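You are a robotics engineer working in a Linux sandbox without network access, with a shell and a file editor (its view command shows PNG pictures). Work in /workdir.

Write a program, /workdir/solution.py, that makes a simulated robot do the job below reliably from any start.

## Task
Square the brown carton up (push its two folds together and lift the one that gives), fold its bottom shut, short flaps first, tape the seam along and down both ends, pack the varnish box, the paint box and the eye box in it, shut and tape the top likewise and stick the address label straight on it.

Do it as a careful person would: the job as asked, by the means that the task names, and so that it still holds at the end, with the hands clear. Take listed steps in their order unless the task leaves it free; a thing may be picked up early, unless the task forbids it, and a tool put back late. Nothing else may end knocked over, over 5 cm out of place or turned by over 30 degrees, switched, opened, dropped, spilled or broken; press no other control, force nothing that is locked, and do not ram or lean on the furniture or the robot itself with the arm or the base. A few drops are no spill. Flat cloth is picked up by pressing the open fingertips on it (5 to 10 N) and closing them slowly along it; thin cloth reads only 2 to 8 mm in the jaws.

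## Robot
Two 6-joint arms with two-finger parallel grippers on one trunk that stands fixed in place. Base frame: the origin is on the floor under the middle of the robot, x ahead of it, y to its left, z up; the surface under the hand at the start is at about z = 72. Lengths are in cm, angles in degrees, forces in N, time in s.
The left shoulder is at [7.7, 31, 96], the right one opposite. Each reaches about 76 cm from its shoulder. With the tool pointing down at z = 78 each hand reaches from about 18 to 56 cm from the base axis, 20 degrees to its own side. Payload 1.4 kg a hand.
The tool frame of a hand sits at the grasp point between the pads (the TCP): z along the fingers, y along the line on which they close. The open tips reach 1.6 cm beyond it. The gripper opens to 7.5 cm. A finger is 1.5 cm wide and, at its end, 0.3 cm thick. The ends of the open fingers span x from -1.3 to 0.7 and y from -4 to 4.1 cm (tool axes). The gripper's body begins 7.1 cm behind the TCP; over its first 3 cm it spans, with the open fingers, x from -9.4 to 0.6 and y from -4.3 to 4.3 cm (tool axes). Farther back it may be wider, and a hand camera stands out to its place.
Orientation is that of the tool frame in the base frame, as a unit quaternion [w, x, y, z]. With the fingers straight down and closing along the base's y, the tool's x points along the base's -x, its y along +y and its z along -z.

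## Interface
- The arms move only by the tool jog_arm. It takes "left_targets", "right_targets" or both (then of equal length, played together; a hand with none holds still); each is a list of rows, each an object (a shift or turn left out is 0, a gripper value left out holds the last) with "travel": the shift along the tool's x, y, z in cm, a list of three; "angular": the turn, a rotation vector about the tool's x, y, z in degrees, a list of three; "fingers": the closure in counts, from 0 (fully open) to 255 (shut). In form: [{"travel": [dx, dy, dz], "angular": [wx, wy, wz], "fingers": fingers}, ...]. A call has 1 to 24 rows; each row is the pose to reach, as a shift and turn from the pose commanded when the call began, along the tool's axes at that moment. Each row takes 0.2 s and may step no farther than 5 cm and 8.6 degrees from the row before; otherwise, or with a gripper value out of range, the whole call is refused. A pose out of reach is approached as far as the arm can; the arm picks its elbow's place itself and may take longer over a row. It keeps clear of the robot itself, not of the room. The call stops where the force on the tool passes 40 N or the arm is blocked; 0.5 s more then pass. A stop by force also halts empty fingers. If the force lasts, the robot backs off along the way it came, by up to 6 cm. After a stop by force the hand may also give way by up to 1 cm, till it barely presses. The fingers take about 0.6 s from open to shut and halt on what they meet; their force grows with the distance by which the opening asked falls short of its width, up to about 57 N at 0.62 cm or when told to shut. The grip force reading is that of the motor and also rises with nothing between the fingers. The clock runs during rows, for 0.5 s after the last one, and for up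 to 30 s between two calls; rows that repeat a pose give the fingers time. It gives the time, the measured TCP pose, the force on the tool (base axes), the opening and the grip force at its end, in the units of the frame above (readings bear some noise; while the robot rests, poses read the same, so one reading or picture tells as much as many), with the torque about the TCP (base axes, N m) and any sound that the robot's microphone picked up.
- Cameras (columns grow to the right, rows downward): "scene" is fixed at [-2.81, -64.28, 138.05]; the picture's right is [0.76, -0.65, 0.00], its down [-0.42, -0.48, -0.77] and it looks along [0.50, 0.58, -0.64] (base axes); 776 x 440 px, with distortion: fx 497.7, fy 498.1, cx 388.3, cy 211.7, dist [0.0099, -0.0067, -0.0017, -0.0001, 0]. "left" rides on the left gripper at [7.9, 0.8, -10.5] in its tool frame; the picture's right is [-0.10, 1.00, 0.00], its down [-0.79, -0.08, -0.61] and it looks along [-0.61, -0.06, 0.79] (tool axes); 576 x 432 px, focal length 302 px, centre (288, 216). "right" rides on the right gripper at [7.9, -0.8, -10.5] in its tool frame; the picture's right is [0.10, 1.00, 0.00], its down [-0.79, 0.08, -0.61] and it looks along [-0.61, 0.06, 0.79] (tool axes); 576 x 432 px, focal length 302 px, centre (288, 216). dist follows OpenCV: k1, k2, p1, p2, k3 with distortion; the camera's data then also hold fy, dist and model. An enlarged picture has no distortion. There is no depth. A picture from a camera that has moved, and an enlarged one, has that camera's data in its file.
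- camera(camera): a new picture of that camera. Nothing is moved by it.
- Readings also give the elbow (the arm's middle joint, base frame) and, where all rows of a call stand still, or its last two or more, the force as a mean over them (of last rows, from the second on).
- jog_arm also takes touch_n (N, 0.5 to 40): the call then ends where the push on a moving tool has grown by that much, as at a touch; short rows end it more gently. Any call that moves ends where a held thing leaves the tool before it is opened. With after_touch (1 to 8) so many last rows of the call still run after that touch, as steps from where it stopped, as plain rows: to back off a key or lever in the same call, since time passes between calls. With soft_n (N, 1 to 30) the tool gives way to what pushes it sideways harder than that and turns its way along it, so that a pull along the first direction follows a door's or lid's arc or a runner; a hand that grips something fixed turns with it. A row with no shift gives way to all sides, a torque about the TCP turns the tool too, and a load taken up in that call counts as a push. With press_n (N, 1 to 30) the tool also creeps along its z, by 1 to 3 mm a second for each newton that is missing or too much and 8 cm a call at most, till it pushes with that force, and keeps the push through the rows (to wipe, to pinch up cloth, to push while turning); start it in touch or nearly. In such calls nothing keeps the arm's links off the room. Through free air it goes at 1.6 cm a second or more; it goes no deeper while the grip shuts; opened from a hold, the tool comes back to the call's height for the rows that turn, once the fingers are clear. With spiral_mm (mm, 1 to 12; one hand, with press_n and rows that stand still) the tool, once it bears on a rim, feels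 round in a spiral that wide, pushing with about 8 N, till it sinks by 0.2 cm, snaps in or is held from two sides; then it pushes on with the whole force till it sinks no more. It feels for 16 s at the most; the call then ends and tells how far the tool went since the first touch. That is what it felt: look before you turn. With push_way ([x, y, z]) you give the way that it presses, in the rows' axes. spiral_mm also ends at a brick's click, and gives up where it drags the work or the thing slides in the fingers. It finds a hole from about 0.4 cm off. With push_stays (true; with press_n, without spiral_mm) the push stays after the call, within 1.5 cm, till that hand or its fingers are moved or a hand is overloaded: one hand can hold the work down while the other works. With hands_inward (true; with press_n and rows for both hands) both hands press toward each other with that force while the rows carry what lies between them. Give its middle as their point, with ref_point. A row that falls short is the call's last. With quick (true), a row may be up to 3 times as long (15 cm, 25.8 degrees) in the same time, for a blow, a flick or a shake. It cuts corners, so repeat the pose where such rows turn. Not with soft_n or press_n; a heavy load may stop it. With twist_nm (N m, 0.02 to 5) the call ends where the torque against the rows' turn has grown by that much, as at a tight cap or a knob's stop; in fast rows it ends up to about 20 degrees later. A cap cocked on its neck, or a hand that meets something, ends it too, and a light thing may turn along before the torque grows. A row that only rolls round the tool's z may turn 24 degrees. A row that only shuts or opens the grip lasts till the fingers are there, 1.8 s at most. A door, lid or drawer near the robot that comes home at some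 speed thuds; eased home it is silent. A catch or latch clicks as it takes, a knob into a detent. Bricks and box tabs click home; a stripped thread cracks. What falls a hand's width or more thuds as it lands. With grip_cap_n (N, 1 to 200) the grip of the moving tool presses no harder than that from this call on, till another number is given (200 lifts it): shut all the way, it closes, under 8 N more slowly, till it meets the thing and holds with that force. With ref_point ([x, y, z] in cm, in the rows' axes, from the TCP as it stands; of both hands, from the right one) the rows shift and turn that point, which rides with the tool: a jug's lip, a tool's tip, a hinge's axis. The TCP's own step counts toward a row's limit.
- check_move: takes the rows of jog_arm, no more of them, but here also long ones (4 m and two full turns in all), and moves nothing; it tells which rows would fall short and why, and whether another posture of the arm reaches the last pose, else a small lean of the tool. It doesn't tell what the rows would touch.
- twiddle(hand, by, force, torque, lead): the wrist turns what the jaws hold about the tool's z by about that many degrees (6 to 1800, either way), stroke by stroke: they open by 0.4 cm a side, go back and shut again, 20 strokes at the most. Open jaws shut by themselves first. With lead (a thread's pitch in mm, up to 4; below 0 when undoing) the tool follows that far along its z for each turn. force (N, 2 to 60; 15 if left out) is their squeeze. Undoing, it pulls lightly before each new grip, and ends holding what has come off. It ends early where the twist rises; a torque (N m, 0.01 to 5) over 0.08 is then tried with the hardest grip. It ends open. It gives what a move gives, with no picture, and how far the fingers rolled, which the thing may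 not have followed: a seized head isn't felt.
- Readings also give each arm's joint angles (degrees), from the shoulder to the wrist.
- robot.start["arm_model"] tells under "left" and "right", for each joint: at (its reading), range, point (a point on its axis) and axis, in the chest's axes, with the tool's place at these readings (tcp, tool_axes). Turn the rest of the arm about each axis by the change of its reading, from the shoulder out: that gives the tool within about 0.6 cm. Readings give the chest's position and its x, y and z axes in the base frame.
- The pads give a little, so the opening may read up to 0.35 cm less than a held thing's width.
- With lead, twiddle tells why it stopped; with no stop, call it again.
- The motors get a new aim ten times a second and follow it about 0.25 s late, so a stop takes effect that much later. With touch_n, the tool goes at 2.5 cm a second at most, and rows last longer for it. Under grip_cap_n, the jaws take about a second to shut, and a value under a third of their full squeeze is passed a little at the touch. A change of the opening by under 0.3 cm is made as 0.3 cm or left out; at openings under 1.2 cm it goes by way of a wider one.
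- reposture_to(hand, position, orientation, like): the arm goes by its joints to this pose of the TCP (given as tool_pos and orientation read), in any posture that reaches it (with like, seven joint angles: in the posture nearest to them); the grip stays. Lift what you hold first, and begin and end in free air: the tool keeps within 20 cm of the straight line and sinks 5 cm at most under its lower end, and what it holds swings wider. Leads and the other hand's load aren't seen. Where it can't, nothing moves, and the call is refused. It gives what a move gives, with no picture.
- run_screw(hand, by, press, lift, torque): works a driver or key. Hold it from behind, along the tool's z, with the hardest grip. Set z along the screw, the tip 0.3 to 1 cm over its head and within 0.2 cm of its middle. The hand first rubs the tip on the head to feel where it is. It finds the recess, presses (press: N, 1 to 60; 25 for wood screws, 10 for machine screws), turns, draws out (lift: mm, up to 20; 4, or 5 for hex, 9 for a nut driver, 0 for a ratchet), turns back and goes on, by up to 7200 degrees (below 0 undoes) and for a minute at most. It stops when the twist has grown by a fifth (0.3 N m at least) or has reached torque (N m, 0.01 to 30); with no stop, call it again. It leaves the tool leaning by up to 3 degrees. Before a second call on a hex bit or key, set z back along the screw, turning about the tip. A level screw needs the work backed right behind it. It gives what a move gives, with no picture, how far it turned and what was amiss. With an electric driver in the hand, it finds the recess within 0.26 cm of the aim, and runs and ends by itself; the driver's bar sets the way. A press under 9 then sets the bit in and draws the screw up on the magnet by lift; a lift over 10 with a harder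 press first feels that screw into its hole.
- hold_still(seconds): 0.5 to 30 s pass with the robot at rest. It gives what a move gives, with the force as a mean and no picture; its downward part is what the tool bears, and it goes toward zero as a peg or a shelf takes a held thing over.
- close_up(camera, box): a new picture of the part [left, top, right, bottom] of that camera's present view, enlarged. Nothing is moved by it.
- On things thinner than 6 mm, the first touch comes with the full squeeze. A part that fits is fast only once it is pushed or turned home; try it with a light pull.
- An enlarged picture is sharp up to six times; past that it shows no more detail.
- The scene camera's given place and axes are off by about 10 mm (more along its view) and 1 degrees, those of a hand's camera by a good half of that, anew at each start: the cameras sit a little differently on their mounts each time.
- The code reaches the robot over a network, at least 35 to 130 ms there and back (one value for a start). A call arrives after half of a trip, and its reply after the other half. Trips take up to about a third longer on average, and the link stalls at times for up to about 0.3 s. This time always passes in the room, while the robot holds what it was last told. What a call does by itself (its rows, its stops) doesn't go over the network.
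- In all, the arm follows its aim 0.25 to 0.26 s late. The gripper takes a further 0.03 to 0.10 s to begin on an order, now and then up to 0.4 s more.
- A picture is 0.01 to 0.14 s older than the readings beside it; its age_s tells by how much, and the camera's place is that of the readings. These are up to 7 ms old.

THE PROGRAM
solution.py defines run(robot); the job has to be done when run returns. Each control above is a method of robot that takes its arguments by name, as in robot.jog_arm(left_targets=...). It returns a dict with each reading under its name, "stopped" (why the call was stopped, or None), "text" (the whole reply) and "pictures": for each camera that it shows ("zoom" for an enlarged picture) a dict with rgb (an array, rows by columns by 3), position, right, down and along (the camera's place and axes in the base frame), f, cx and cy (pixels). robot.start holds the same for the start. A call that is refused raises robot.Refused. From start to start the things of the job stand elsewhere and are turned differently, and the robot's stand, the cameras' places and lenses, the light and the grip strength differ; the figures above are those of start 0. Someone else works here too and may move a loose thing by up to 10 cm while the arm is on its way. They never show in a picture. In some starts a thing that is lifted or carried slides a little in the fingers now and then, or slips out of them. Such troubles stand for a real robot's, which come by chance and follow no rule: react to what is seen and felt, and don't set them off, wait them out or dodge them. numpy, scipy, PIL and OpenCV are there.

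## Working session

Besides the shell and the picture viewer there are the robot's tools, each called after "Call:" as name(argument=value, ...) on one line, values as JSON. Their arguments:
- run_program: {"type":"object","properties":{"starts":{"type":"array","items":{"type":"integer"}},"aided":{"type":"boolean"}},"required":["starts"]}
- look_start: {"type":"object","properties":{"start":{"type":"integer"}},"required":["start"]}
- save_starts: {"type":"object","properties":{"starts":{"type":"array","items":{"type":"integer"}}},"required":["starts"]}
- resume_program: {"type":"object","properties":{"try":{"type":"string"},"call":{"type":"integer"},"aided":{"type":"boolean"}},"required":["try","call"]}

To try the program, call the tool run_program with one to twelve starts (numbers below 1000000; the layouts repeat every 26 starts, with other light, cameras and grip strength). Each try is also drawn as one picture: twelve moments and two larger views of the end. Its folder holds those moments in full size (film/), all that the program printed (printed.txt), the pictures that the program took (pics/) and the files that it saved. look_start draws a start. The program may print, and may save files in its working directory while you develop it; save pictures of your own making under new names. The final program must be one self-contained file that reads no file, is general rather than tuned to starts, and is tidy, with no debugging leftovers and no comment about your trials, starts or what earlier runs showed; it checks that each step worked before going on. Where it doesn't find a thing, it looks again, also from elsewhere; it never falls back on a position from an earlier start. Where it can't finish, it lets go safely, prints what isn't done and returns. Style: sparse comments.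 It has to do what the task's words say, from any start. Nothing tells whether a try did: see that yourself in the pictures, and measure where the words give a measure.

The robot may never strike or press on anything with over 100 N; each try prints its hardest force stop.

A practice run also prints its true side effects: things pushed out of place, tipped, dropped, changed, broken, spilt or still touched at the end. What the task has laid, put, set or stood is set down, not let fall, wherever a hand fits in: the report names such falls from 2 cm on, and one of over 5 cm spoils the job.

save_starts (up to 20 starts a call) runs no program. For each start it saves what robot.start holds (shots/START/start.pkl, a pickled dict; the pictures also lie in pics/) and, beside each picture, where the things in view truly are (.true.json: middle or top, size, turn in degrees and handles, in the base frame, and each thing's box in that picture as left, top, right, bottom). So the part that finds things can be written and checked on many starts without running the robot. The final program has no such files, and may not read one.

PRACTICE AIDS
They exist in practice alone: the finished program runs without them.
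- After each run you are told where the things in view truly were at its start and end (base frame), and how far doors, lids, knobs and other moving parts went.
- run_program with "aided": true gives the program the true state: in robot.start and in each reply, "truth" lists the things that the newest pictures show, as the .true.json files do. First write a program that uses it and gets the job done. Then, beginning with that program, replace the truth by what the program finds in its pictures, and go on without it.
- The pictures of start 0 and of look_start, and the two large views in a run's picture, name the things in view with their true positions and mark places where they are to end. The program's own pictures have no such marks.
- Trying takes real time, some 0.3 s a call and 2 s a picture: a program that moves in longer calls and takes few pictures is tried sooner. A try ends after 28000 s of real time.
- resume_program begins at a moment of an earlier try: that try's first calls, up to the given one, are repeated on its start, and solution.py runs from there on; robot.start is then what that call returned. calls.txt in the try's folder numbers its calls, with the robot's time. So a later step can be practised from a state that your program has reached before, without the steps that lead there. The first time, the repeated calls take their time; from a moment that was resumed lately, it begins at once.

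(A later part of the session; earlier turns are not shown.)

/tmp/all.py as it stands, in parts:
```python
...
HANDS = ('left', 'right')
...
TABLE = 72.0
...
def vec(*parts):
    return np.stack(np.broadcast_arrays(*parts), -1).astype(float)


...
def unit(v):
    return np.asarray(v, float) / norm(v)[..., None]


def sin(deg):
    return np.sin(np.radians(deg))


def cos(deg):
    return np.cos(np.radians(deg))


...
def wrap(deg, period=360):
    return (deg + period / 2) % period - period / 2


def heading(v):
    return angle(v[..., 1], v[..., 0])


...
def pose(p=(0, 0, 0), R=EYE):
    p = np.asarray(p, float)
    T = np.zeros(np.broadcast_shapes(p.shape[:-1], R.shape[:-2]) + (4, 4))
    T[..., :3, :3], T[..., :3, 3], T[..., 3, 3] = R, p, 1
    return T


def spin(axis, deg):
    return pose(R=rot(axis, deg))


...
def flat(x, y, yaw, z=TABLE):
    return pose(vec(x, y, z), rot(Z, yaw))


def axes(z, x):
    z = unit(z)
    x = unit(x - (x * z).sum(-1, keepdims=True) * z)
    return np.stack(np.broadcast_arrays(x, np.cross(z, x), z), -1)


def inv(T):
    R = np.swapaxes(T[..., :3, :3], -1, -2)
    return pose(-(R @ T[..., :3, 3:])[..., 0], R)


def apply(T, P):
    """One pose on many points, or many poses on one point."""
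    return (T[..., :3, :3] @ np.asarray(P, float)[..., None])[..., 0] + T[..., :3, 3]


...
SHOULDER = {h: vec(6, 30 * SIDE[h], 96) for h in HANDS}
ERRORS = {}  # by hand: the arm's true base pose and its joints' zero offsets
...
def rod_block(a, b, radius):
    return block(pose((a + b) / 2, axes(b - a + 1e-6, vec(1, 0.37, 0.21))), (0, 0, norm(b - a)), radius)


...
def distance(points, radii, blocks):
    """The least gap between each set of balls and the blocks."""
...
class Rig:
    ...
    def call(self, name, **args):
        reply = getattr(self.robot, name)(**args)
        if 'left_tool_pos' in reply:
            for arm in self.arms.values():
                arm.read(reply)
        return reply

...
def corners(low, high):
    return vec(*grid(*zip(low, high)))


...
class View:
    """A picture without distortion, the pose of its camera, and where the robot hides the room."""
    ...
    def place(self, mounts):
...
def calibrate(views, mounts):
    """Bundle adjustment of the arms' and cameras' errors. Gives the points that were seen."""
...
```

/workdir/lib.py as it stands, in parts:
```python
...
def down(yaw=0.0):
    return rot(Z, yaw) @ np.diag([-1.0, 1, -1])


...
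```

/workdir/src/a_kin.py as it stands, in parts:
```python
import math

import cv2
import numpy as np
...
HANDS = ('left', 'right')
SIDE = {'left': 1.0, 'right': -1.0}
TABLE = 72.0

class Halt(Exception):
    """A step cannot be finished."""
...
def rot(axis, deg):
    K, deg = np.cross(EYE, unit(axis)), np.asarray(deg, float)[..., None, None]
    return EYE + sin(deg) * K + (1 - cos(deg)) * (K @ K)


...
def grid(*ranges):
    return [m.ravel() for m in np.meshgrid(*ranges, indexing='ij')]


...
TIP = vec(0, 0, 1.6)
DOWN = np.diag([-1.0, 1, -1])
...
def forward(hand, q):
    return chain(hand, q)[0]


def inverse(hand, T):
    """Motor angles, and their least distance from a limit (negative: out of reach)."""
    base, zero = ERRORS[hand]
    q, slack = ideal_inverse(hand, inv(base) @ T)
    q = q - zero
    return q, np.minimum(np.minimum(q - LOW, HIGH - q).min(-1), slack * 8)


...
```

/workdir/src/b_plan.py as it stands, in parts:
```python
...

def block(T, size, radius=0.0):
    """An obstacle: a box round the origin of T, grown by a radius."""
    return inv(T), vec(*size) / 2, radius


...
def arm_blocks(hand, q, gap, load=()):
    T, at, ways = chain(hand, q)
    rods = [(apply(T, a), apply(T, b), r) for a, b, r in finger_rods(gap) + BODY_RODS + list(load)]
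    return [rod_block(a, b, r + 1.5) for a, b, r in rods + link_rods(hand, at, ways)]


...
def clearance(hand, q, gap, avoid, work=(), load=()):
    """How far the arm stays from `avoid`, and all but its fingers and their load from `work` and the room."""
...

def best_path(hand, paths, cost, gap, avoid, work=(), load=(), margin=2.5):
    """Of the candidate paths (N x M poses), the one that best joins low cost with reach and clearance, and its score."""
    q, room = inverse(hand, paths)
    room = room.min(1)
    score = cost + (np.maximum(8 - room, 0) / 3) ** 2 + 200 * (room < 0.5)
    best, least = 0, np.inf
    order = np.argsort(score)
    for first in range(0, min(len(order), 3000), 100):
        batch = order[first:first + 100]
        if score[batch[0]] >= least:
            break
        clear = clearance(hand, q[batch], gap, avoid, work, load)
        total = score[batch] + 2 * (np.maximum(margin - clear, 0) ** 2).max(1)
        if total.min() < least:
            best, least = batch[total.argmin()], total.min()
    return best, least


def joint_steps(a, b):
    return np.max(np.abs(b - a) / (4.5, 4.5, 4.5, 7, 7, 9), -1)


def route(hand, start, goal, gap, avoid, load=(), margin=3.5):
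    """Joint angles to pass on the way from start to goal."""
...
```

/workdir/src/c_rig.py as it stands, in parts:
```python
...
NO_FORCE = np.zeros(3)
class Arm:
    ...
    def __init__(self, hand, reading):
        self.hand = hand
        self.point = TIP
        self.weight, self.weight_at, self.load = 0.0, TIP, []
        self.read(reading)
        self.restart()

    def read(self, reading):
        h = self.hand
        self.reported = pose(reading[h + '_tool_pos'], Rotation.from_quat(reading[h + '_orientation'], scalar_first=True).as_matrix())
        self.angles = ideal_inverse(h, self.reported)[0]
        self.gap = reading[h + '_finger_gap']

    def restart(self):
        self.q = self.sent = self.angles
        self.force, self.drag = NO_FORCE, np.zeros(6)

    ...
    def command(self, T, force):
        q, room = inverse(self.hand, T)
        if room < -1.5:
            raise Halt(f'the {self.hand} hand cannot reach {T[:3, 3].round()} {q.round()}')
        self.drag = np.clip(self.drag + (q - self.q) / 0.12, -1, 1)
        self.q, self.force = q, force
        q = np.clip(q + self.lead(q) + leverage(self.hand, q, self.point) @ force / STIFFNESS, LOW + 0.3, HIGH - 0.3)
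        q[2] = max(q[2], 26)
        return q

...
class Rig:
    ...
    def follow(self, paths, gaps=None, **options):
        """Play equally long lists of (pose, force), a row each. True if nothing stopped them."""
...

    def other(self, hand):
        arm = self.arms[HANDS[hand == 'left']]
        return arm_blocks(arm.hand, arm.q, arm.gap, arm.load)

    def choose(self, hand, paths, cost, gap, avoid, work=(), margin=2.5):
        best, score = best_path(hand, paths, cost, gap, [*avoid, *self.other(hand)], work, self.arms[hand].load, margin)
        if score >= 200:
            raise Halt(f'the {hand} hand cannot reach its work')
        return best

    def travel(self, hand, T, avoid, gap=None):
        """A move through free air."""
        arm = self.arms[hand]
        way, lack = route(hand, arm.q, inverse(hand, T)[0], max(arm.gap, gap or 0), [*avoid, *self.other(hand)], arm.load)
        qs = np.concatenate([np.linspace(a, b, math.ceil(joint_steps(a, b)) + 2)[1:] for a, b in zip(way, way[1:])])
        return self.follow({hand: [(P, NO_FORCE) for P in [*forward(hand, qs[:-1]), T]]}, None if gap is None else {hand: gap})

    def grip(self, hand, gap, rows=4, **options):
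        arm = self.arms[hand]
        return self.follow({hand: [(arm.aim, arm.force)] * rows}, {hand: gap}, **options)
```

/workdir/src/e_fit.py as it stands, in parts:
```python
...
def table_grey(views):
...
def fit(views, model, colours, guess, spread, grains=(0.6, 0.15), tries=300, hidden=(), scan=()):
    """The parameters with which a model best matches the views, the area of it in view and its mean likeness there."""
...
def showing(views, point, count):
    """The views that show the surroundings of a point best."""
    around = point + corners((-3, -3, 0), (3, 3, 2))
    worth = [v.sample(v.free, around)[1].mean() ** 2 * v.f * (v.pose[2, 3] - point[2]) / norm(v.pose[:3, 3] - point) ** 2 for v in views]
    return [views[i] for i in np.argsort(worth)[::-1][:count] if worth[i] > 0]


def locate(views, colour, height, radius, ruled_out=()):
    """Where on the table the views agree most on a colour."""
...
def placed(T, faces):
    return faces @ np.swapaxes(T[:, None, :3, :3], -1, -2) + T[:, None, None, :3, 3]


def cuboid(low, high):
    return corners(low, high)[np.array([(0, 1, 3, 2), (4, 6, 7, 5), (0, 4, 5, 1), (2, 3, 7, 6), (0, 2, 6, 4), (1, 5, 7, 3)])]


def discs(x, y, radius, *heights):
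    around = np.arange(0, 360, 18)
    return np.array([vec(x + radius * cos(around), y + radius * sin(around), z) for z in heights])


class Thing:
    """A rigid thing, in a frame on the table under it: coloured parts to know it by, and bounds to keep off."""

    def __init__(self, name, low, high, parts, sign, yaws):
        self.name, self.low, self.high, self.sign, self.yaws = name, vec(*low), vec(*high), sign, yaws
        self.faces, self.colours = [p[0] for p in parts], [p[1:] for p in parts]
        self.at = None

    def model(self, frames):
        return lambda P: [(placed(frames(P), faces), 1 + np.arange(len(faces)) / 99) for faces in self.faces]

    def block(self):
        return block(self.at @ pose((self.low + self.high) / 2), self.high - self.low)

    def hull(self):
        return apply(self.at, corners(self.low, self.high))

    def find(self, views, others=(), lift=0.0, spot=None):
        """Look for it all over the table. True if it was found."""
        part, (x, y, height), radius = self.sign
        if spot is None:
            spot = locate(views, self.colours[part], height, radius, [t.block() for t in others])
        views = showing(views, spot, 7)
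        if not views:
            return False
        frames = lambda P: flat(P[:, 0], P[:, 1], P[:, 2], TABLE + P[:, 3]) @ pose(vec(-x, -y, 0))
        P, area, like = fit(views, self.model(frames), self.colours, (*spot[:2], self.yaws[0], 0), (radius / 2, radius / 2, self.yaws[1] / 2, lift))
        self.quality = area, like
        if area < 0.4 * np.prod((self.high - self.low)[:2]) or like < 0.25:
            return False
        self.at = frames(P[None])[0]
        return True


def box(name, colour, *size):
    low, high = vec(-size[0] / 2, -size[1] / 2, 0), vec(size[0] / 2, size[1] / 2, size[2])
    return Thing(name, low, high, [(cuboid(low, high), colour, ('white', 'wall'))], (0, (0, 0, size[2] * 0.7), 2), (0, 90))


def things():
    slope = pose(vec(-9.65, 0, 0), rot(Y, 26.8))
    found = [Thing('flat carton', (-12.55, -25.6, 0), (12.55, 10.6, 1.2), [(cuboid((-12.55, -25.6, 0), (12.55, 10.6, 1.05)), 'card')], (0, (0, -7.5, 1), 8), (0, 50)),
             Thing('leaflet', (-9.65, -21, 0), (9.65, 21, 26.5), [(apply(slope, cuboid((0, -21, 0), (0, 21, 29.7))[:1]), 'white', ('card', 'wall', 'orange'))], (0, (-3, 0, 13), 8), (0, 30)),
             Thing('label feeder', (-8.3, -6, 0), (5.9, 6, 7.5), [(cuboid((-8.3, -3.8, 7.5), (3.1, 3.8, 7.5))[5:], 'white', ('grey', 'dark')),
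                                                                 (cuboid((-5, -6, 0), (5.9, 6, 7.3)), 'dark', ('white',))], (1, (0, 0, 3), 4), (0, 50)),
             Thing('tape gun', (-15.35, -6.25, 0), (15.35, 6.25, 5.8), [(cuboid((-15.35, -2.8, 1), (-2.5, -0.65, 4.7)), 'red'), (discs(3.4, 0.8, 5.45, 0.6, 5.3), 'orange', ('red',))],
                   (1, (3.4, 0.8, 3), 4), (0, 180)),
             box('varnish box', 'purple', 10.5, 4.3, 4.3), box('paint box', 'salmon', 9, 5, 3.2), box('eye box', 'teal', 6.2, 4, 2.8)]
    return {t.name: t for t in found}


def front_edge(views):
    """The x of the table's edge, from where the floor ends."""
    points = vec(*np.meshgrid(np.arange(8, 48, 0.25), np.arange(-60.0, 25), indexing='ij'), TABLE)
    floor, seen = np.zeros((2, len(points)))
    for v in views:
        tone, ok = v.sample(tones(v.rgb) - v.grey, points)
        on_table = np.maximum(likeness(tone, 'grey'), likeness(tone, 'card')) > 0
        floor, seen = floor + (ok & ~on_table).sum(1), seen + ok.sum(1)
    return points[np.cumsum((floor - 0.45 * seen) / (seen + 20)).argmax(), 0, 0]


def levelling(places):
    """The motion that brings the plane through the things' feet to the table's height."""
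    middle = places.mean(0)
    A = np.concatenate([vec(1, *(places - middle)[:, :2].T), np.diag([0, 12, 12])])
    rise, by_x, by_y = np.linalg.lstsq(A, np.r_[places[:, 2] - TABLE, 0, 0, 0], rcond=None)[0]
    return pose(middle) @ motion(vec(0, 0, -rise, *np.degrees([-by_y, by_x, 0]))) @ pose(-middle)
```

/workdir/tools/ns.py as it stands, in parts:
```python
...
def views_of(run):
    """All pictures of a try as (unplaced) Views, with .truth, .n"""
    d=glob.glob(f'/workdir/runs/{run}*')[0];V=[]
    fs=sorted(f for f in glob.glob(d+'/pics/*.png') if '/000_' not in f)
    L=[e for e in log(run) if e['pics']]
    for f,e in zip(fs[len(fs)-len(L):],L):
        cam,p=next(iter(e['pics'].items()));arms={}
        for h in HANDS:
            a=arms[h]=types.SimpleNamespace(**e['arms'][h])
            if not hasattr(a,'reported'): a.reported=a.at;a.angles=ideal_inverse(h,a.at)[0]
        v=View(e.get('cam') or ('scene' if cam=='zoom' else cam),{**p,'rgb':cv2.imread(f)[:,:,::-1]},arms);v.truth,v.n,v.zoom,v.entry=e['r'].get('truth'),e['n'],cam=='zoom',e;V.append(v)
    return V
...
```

```bash
cd /workdir; python3 - <<'E'
import re
p='src/a_kin.py';s=open(p).read()
s=s.replace("import math\n","import math\nfrom dataclasses import dataclass, replace\n")
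open(p,'w').write(s)

p='src/b_plan.py';s=open(p).read()
a=s.index('def best_path');b=s.index('def joint_steps')
s=s[:a]+'''def strain(hand, poses):
    """Joint angles for sets of poses, and a cost of each set that grows toward the limits of reach."""
    q, room = inverse(hand, poses)
    room = room.min(-1)
    return q, (np.maximum(8 - room, 0) / 3) ** 2 + OUT_OF_REACH * (room < 0.5)


def best_path(paths, cost, gap, avoid, work=(), load=(), margin=2.5):
    """Of the candidate paths (by hand, N x M poses), the one that best joins low cost with reach and clearance, and its score."""
    solved = {h: strain(h, poses) for h, poses in paths.items()}
    score = cost + sum(more for _, more in solved.values())
    best, least = 0, np.inf
    order = np.argsort(score)
    for first in range(0, min(len(order), 3000), 100):
        batch = order[first:first + 100]
        if score[batch[0]] >= least:
            break
        total = score[batch] + sum(2 * (np.maximum(margin - clearance(h, q[batch], gap, avoid, work, load), 0) ** 2).max(1) for h, (q, _) in solved.items())
        if total.min() < least:
            best, least = batch[total.argmin()], total.min()
    return best, least


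def swept(hand, poses, gap=0.0, load=()):
    return [b for q in inverse(hand, np.array(poses))[0] for b in arm_blocks(hand, q, gap, load)]


def leanings(tilts, step=30, roll_step=20):
    """Tool orientations that lean from straight down."""
    tilt, way, roll = grid(tilts, np.arange(0, 360, step), np.arange(0, 360, roll_step))
    keep = (tilt > 0) | (way == 0)
    return (rot(Z, way) @ rot(Y, -tilt) @ rot(Z, roll - way) @ DOWN)[keep]


'''+s[b:]
s=s.replace('''def block(T, size''','''OUT_OF_REACH = 200


def block(T, size''',1)
open(p,'w').write(s)

p='src/c_rig.py';s=open(p).read()
a=s.index('    def other(self')
s=s[:a]+'''    def other(self, hand):
        arm = self.arms[OTHER[hand]]
        return arm_blocks(arm.hand, arm.q, arm.gap, arm.load)

    def choose(self, hand, paths, cost, gap, avoid, work=(), margin=2.5):
        best, score = best_path({hand: paths}, cost, gap, avoid, work, self.arms[hand].load, margin)
        if score >= OUT_OF_REACH:
            raise Halt(f'the {hand} hand cannot reach its work')
        return best

    def travel(self, hand, T, avoid, gap=None, pace=1.0):
        """A move through free air."""
        arm = self.arms[hand]
        way, self.lack = route(hand, arm.q, inverse(hand, T)[0], max(arm.gap, gap or 0), [*avoid, *self.other(hand)], arm.load)
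        qs = np.concatenate([np.linspace(a, b, math.ceil(joint_steps(a, b) / pace) + 2)[1:] for a, b in zip(way, way[1:])])
        if not self.follow({hand: [(P, NO_FORCE) for P in [*forward(hand, qs[:-1]), T]]}, None if gap is None else {hand: gap}):
            raise Halt(f'the {hand} hand was stopped on its way')

    def grip(self, hand, gap, rows=4, **options):
        arm = self.arms[hand]
        return self.follow({hand: [(arm.aim, arm.force)] * rows}, {hand: gap}, **options)
'''
s=s.replace('''        self.point = TIP
        self.weight, self.weight_at, self.load = 0.0, TIP, []
        self.read(reading)
        self.restart()
''','''        self.empty()
        self.read(reading)
        self.restart()

    def empty(self):
        self.held, self.load, self.weight = None, [], 0.0
        self.point = self.weight_at = TIP
''')
s=s.replace("raise Halt(f'the {self.hand} hand cannot reach {T[:3, 3].round()} {q.round()}')","raise Halt(f'the {self.hand} hand cannot reach its work')")
open(p,'w').write(s)

p='src/a_kin.py';s=open(p).read()
s=s.replace("SIDE = {'left': 1.0, 'right': -1.0}\n","SIDE = dict(left=1.0, right=-1.0)\nOTHER = dict(left='right', right='left', near='far', far='near')\n")
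open(p,'w').write(s)
E
cat runs/052_start30/out.txt | sed "s/top //; s/\[ *-*0\.[0-9]* *-*0\.[0-9]* *-*1\. *\] roll -*0//; s/\[ */[/g; s/  */ /g" | cut -c1-190 | head -50; ls runs/052_start30/pics | grep png | tr '\n' ' '
```

```text
211 free C [41.8 -6.9 84.6] hd -11 th 87.8 Bb=38 Bf=47 Bl=93 Br=88
carry left 0.0007861317662504323 [-0.12 -0.71 -0.69] [-0.99 0.05 0.12]
carry right 0.12021870267992306 [0.71 0.6 -0.37] [-0.7 0.64 -0.32]
221 moved C [40. -14.6 84.6] hd 36 th 87.4 Bb=38 Bf=47 Bl=93 Br=88
gun 1.271459341063689 30.0 -7.5 [6. 6. 46. 46. 59. 28. 28. 46.]
hold 0.0 45 0 90 [0.41 -0.58 -0.71] [-0.41 0.58 -0.71]
237 start C [40.2 -14.9 84.6] hd 36 th 87.5 Bb=89 Bf=90 Bl=93 Br=91
 roller [2.1 -16.1 13.2] phi 93 w [-0.99 -0. -0.1 ] felt [0.5 -0. -0.7] [-0.7 -1.3 -15.9] []
240 press C [40.2 -15. 84.6] hd 36 th 87.5 Bb=89 Bf=90 Bl=93 Br=91
 roller [0.2 -12.6 12.7] phi 94 w [-1. -0.02 -0.02] felt [0.3 4.8 -1.6] [-0.8 -1.4 -15.9] []
243 up C [40.2 -15. 84.6] hd 36 th 87.5 Bb=89 Bf=90 Bl=93 Br=91
 roller [0. -12.5 16.4] phi 94 w [-1. 0.01 -0.01] felt [-0.3 4.7 0.1] [-0.7 -1.4 -16. ] []
246 corner C [40.2 -15. 84.6] hd 36 th 87.5 Bb=89 Bf=90 Bl=93 Br=91
 roller [-0.2 -11.6 19. ] phi 95 w [-1. -0. -0.] felt [0.4 0.5 -0.6] [-0.7 -1.2 -15.9] []
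248 over C [40.2 -15. 84.6] hd 36 th 87.5 Bb=89 Bf=90 Bl=93 Br=91
 roller [0.4 -9.1 19.3] phi 96 w [-1. 0.02 -0.01] felt [0. 0.2 -1.6] [-0.6 -1.3 -15.9] []
253 C [40.2 -15. 84.6] hd 36 top th 87.5 Bb=90 Bf=90 Bl=94 Br=91
 roller [0.8 -1.2 19.1] phi 95 w [-1. 0.02 -0.02] felt [-0.1 1. -8. ] [-0.6 -1.1 -15.8] []
steady 2.9172067295212747 5.6 1 [-0.16 -0.89 -0.44] [-0.9 0.31 -0.31]
259 steady C [40.1 -15. 84.6] hd 36 th 87.5 Bb=90 Bf=90 Bl=94 Br=91
 roller [0.8 -1.2 19.1] phi 95 w [-1. 0.01 -0.02] felt [-0. 1. -8.1] [-1.6 -3.5 -15.6] []
265 end C [40.1 -15. 84.6] hd 36 th 87.5 Bb=90 Bf=90 Bl=94 Br=91
 roller [-0.3 16.7 12.6] phi 60 w [-1. -0. 0.05] felt [0.3 -0.3 -1.3] [-1.3 -2.5 -16.1] []
271 round C [40.1 -15. 84.6] hd 36 th 87.5 Bb=90 Bf=90 Bl=94 Br=91
 roller [-0.4 14.3 14.8] phi 51 w [-1. 0.07 0. ] felt [0.7 -0.3 -0.7] [-1.3 -2.5 -16.1] []
275 down C [40.2 -15. 84.6] hd 37 th 87.5 Bb=90 Bf=90 Bl=93 Br=91
 roller [-0.5 12.1 10.1] phi 47 w [-1. 0.1 0. ] felt [0.6 -4.9 -3.3] [-1.3 -2.4 -16.2] []
278 cut C [40.3 -15. 84.6] hd 37 th 87.5 Bb=90 Bf=90 Bl=93 Br=91
 roller [2. 13.8 11.3] phi 65 w [-1. 0.07 -0.05] felt [0.4 -4.9 -5. ] [-1.3 -2.3 -16.2] []
281 away C [40.2 -15. 84.6] hd 37 th 87.5 Bb=90 Bf=90 Bl=93 Br=91
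 roller [-0.1 18.6 9.1] phi 67 w [-1. 0.04 0. ] felt [0.1 0. -0.7] [-1.3 -2.6 -16.2] []
284 away C [40.2 -15. 84.6] hd 37 th 87.5 Bb=90 Bf=90 Bl=93 Br=91
 roller [0.6 21.9 22.1] phi 75 w [-1. 0.04 -0.02] felt [0.1 0.1 -1.1] [-1.3 -2.6 -16.2] []
254_zoom.png 255_scene.png 266_scene.png 269_right.png 284_scene.png 287_scene.png 290_scene.png 293_scene.png 295_scene.png 300_scene.png 301_scene.png 302_zoom.png 306_scene.png 312_scene.png 313_scene.png 314_zoom.png 318_scene.png 322_scene.png 323_left.png 325_scene.png 326_left.png 328_scene.png 329_left.png 331_scene.png 332_left.png 333_scene.png 334_zoom.png 
```

```bash
cd /workdir; python3 - <<'E'
p='src/e_fit.py';s=open(p).read()
a=s.index('class Thing:');b=s.index('def front_edge')
s=s[:a]+'''class Thing:
    """A rigid thing, in a frame on the table under it: coloured parts to know it by, and bounds to keep off."""

    def __init__(self, name, low, high, parts, sign, yaws, bounds=None):
        self.name, self.low, self.high, self.sign, self.yaws = name, vec(*low), vec(*high), sign, yaws
        self.bounds = bounds or (pose((self.low + self.high) / 2), self.high - self.low)
        self.faces, self.colours = [p[0] for p in parts], [p[1:] for p in parts]
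        self.at = None

    def model(self, frames):
        return lambda P: [(placed(frames(P), faces), 1 + np.arange(len(faces)) / 99) for faces in self.faces]

    def block(self):
        return block(self.at @ self.bounds[0], self.bounds[1])

    def hull(self):
        return apply(self.at, corners(self.low, self.high))

    def gaps(self, frames, blocks):
        """How far it would stand from the blocks in each of these frames."""
        outline = vec(*grid(*(np.linspace(a, b, math.ceil((b - a) / 2.5) + 1) for a, b in zip(self.low[:2], self.high[:2])), [self.high[2] / 2]))
        return distance(apply(frames[:, None], outline), 0, blocks)

    def match(self, views, frames, guess, spread, least, **options):
        P, area, like = fit(views, self.model(frames), self.colours, guess, spread, **options)
        self.quality = area, like
        found = area > 0.4 * np.prod((self.high - self.low)[:2]) and like > least
        if found:
            self.at = frames(P[None])[0]
        return found

    def find(self, views, others=(), lift=0.0, spot=None):
        """Look for it all over the table. True if it was found."""
        part, (x, y, height), radius = self.sign
        if spot is None:
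            spot = locate(views, self.colours[part], height, radius, others)
        views = showing(views, spot, 7)
        frames = lambda P: flat(P[:, 0], P[:, 1], P[:, 2], TABLE + P[:, 3]) @ pose(vec(-x, -y, 0))
        return bool(views) and self.match(views, frames, (*spot[:2], self.yaws[0], 0), (radius / 2, radius / 2, self.yaws[1] / 2, lift), 0.25)

    def track(self, views, hidden=()):
        """Look for it near where it was."""
        last = self.at
        return self.match(views, lambda P: last @ flat(*P.T, 0), (0, 0, 0), (1.5, 1.5, 8), 0.4, hidden=hidden)


def box(name, colour, *size):
    low, high = vec(-size[0] / 2, -size[1] / 2, 0), vec(size[0] / 2, size[1] / 2, size[2])
    return Thing(name, low, high, [(cuboid(low, high), colour, ('white', 'wall'))], (0, (0, 0, size[2] * 0.7), 2), (0, 90))


def things():
    slope = pose(vec(-9.65, 0, 0), rot(Y, 26.8))
    found = [Thing('flat carton', (-12.55, -18.1, 0), (12.55, 18.1, 1.2), [(cuboid((-12.55, -18.1, 0), (12.55, 18.1, 1.05)), 'card')], (0, (0, 0, 1), 8), (0, 50)),
             Thing('leaflet', (-9.65, -21, 0), (9.65, 21, 26.5), [(apply(slope, cuboid((0, -21, 0), (0, 21, 29.7))[:1]), 'white', ('card', 'wall', 'orange'))],
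                   (0, (-3, 0, 13), 8), (0, 30), (slope @ pose(vec(3, 0, 13)), (9, 43, 34))),
             Thing('label feeder', (-8.3, -6, 0), (5.9, 6, 7.5), [(cuboid((-8.3, -3.8, 7.5), (3.1, 3.8, 7.5))[5:], 'white', ('grey', 'dark')),
                                                                 (cuboid((-5, -6, 0), (5.9, 6, 7.3)), 'dark', ('white',))], (1, (0, 0, 3), 4), (0, 50)),
             Thing('tape gun', (-15.35, -6.25, 0), (15.35, 6.25, 5.8), [(cuboid((-15.35, -2.8, 1), (-2.5, -0.65, 4.7)), 'red'), (discs(3.4, 0.8, 5.45, 0.6, 5.3), 'orange', ('red',))],
                   (1, (3.4, 0.8, 3), 4), (0, 180)),
             box('varnish box', 'purple', 10.5, 4.3, 4.3), box('paint box', 'salmon', 9, 5, 3.2), box('eye box', 'teal', 6.2, 4, 2.8)]
    return {t.name: t for t in found}


'''+s[b:]
s+='''

# Each wall's upper crease: its place from the middle of the tube, the way inward, and half its length.
HINGES = dict(near=(-7.7, 0, 5.1, 0, 10.5), far=(7.7, 0, 5.1, 180, 10.5), left=(0, 10.7, 4.7, -90, 7.5), right=(0, -10.7, 4.7, 90, 7.5))
FLAP = 7.5


@dataclass(frozen=True)
class Carton:
    """The opened carton. It stands on its lower flaps, or lies with its upper flaps toward the robot. Flap angles count from open."""
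    x: float
    y: float
    yaw: float
    skew: float = 0.0
    near: float = 0.0
    far: float = 0.0
    left: float = 0.0
    right: float = 0.0
    lower: float = 0.0
    lying: bool = False

    @property
    def at(self):
        return flat(self.x, self.y, self.yaw)

    @property
    def middle(self):
        if self.lying:
            return self.at @ pose(vec(0, 0, 0.35 + 7.5 * cos(self.skew)), rot(Y, -90))
        return self.at @ pose(vec(0, 0, 5.3 if self.lower else 12.6))

    @property
    def rim(self):
        return self.middle @ pose(5.1 * Z)

    def hinge(self, name):
        """A frame on a flap's crease, with x inward and z along the open flap."""
        x, y, z, inward, _ = HINGES[name]
        return self.middle @ flat(x * cos(self.skew), y + x * sin(self.skew), inward + self.skew * (x == 0), z)

    def panels(self, name):
        """A wall and its two flaps, each as the frame of its middle, its half sizes and its rank in the drawing order."""
        H, (_, _, z, _, half) = self.hinge(name), HINGES[name]
        rank = 1 + (name not in HANDS)
        return [(H @ pose(-z * Z), vec(0, half + 0.3, z), 3),
                (H @ spin(Y, getattr(self, name)) @ pose(FLAP / 2 * Z), vec(0, half - 0.4, FLAP / 2), rank),
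                (H @ pose(-2 * z * Z) @ spin(Y, -self.lower) @ pose(-FLAP / 2 * Z), vec(0, half - 0.4, FLAP / 2), rank)]

    def blocks(self, flaps=HINGES):
        return [block(T, 2 * half + 0.4 * X) for name in HINGES for k, (T, half, _) in enumerate(self.panels(name)) if k != 1 or name in flaps]

    def flap_blocks(self, but):
        return [block(T, 2 * half + 0.4 * X) for T, half, _ in (self.panels(name)[1] for name in HINGES if name != but)]

    def fitted(self, views, spreads, hidden=()):
        """The carton with these of its numbers fitted to the views, and how well it matches them."""
        quad = np.array([(0, -1, -1), (0, -1, 1), (0, 1, 1), (0, 1, -1)])

        def model(P):
            panels = [p for name in HINGES for p in replace(self, **dict(zip(spreads, P.T))).panels(name)]
            return [(np.stack([apply(T[:, None], quad * half - 0.15 * X) for T, half, _ in panels], 1), np.array([rank + k / 99 for k, (_, _, rank) in enumerate(panels)]))]

        P, area, like = fit(views, model, [('card', ('orange', 'white'))], [getattr(self, n) for n in spreads], list(spreads.values()), (0.7, 0.35, 0.18),
                            hidden=hidden, scan=[k for k, n in enumerate(spreads) if n in HINGES])
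        return replace(self, **dict(zip(spreads, P))), like * (area > 150)
'''
open(p,'w').write(s)
E
cat > src/f_world.py <<'E'


# --------------------------------------------------------------- the world

# Joint angles from which a hand's camera looks over the table with the arm well above it.
SURVEY = [(55, -50, 150, 44, 114, 81), (20, -45, 125, 45, 76, 99), (-1, 30, 70, 70, 36, 89), (-12, 42, 45, 79, 45, 94), (17, 33, 47, 73, 111, -83),
          (20, 9, 80, 76, 91, -87), (36, 1, 142, -13, 129, -65), (-18, -6, 136, 12, 31, -58), (-33, -11, 140, 30, 38, -55), (10, -15, 110, 60, 90, 10),
          (-25, -10, 105, 65, 90, -10)]
REST = vec(-35, -25, 110, 70, 90, 0)
UNSEEN = [block(pose(vec(60, 0, 76)), (100, 200, 14)), block(pose(vec(80, 0, 86)), (60, 200, 28)), block(pose(vec(80, 0, 80)), (72, 200, 20))]
OTHER_WORK = block(pose(vec(50, 75, TABLE)), (100, 60, 10))
GAZE = pose(vec(7.9, 0, -10.5), rot(Y, -17))
BOXES = ('varnish box', 'paint box', 'eye box')


class World(Rig):
    """The robot with what it knows of the table."""

    def __init__(self, robot):
        super().__init__(robot)
        self.things, self.carton = things(), None
        self.gun, self.feeder, self.flat = (self.things[n] for n in ('tape gun', 'label feeder', 'flat carton'))
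        self.boxes = [self.things[n] for n in BOXES]

    def shot(self, camera):
        return View(camera, self.call('camera', camera=camera)['pictures'][camera], self.arms)

    def picture(self, camera):
        view = self.shot(camera).place(self.mounts)
        view.grey = self.greys[camera]
        return view

    def fixed(self):
        return [self.things['leaflet'].block(), self.feeder.block(), OTHER_WORK]

    def clutter(self, *but):
        """Everything on the table except the opened carton."""
        return [t.block() for t in self.things.values() if t.at is not None and t not in but] + [OTHER_WORK]

    def obstacles(self, *but):
        return self.clutter(*but) + (self.carton.blocks() if self.carton else [])

    def park(self, hand):
        self.travel(hand, forward(hand, REST), self.obstacles())

    def bring(self, goals, gaps):
        """Both hands to their poses, in an order in which neither is in the other's way."""
        room = {h: clearance(h, inverse(h, T)[0], gaps[h], self.other(h)) for h, T in goals.items()}
        first, second = sorted(goals, key=room.get, reverse=True)
        if room[first] < 2:
            self.park(second)
        for h in (first, second):
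            self.travel(h, goals[h], self.obstacles(), gaps[h])

    def survey(self):
        """Calibrate the arms by the cameras and find the things of the job."""
        views = []
        self.travel('left', forward('left', REST), UNSEEN)
        for h in ('right', 'left'):
            for q in SURVEY:
                self.travel(h, forward(h, vec(*q)), UNSEEN)
                views.append(self.shot(h))
            self.travel(h, forward(h, REST), UNSEEN)
        views.append(self.shot('scene'))
        own = {c: [v for v in views if v.camera == c] for c in (*HANDS, 'scene')}
        self.mounts = dict({h: (own[h][0].mount, pose()) for h in HANDS}, scene=(None, pose()))
        points = calibrate([v.place(self.mounts) for v in views], self.mounts)
        self.greys = {c: table_grey([v.place(self.mounts) for v in own[c]]) for c in own}
        for v in views:
            v.grey = self.greys[v.camera]
        high = points[(np.abs(points - vec(72, -15, 90.5)) < (28, 45, 9.5)).all(1)]
        for name, thing in self.things.items():
            spot = np.median(high, 0) if name == 'leaflet' and len(high) > 5 else None
            if not thing.find(views, self.clutter()[:-1], 0.6, spot):
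                self.search(thing, 0.6)
        level = levelling(np.array([t.at[:3, 3] for n, t in self.things.items() if n != 'leaflet']))
        ERRORS.update({h: (level @ base, zero) for h, (base, zero) in ERRORS.items()})
        self.mounts['scene'] = None, inv(views[-1].reported) @ level @ views[-1].pose
        for thing in self.things.values():
            T = level @ thing.at
            thing.at = flat(*T[:2, 3], heading(T[:3, 0]))
        self.edge = front_edge([v.place(self.mounts) for v in views])

    def gaze(self, hand, target, avoid, height=60, away=38):
        """A pose from which the hand's camera sees the target past the fingers."""
        way, rise, roll, far = grid(np.arange(0, 360, 20), np.arange(35, 90, 10), np.arange(0, 360, 30), (away, away + 5))
        out = rot(Z, way) @ rot(Y, -rise) @ X
        poses = pose(target + far[:, None] * out, axes(-out, -Z + 0 * out) @ rot(Z, roll)) @ inv(GAZE)
        q = inverse(hand, poses)[0]
        cost = ((rise - height) / 12) ** 2 + (wrap(way - heading(SHOULDER[hand] - target)) * cos(rise) / 30) ** 2 + (q[:, 5] / 50) ** 2
        return poses[self.choose(hand, poses[:, None], cost + joint_steps(self.arms[hand].q, q) / 20, 7.5, avoid, margin=5)]

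    def search(self, thing, lift=0.0):
        """Look for a thing from more and more places."""
        views, thing.at = [self.picture('scene')], None
        for x, y in ((42, 14), (42, -48), (42, -16), (50, 28), (52, -2), (30, 22), (30, -5), (52, -58)):
            hand = HANDS[y < -10]
            self.park(OTHER[hand])
            self.travel(hand, self.gaze(hand, vec(x, y, TABLE), self.obstacles() + UNSEEN[:1], 70), self.obstacles())
            views.append(self.picture(hand))
            if thing.find(views, self.clutter(), lift):
                return
        raise Halt(f'the {thing.name} is not to be found')

    def views_of(self, target):
        """Pictures of a place by all three cameras."""
        sight = lambda eye, radius: [rod_block(eye + unit(target - eye) * 6, target, radius)]
        avoid = self.obstacles() + sight(vec(-3, -64, 138), 4)
        right = self.gaze('right', target, avoid, 78)
        left = self.gaze('left', target, avoid + swept('right', [right], 7.5) + sight(apply(right, GAZE[:3, 3]), 5), 50)
        self.bring(dict(left=left, right=right), dict(left=0, right=0))
        return [self.picture(c) for c in (*HANDS, 'scene')]

    def look(self, *flaps):
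        """Measure the carton, with those of its flaps that may have moved."""
        views = self.views_of(self.carton.middle[:3, 3] + 4 * Z)
        for reach in (1, 3):
            spreads = dict(x=1.5 * reach, y=1.5 * reach, yaw=5 * reach, skew=6 * reach * (not self.carton.lower), **dict.fromkeys(flaps, 22))
            carton, like = self.carton.fitted(views, spreads)
            if like > 0.5:
                self.carton = carton
                return carton
        raise Halt('the carton is not where it should be')

    def glance(self):
        """Follow a small move of the carton with the cameras where they are."""
        carton, like = self.carton.fitted([self.picture(c) for c in (*HANDS, 'scene')], dict(x=1, y=1, yaw=3))
        if like > 0.5:
            self.carton = carton
        return self.carton
E
```

```text
(no output)
```

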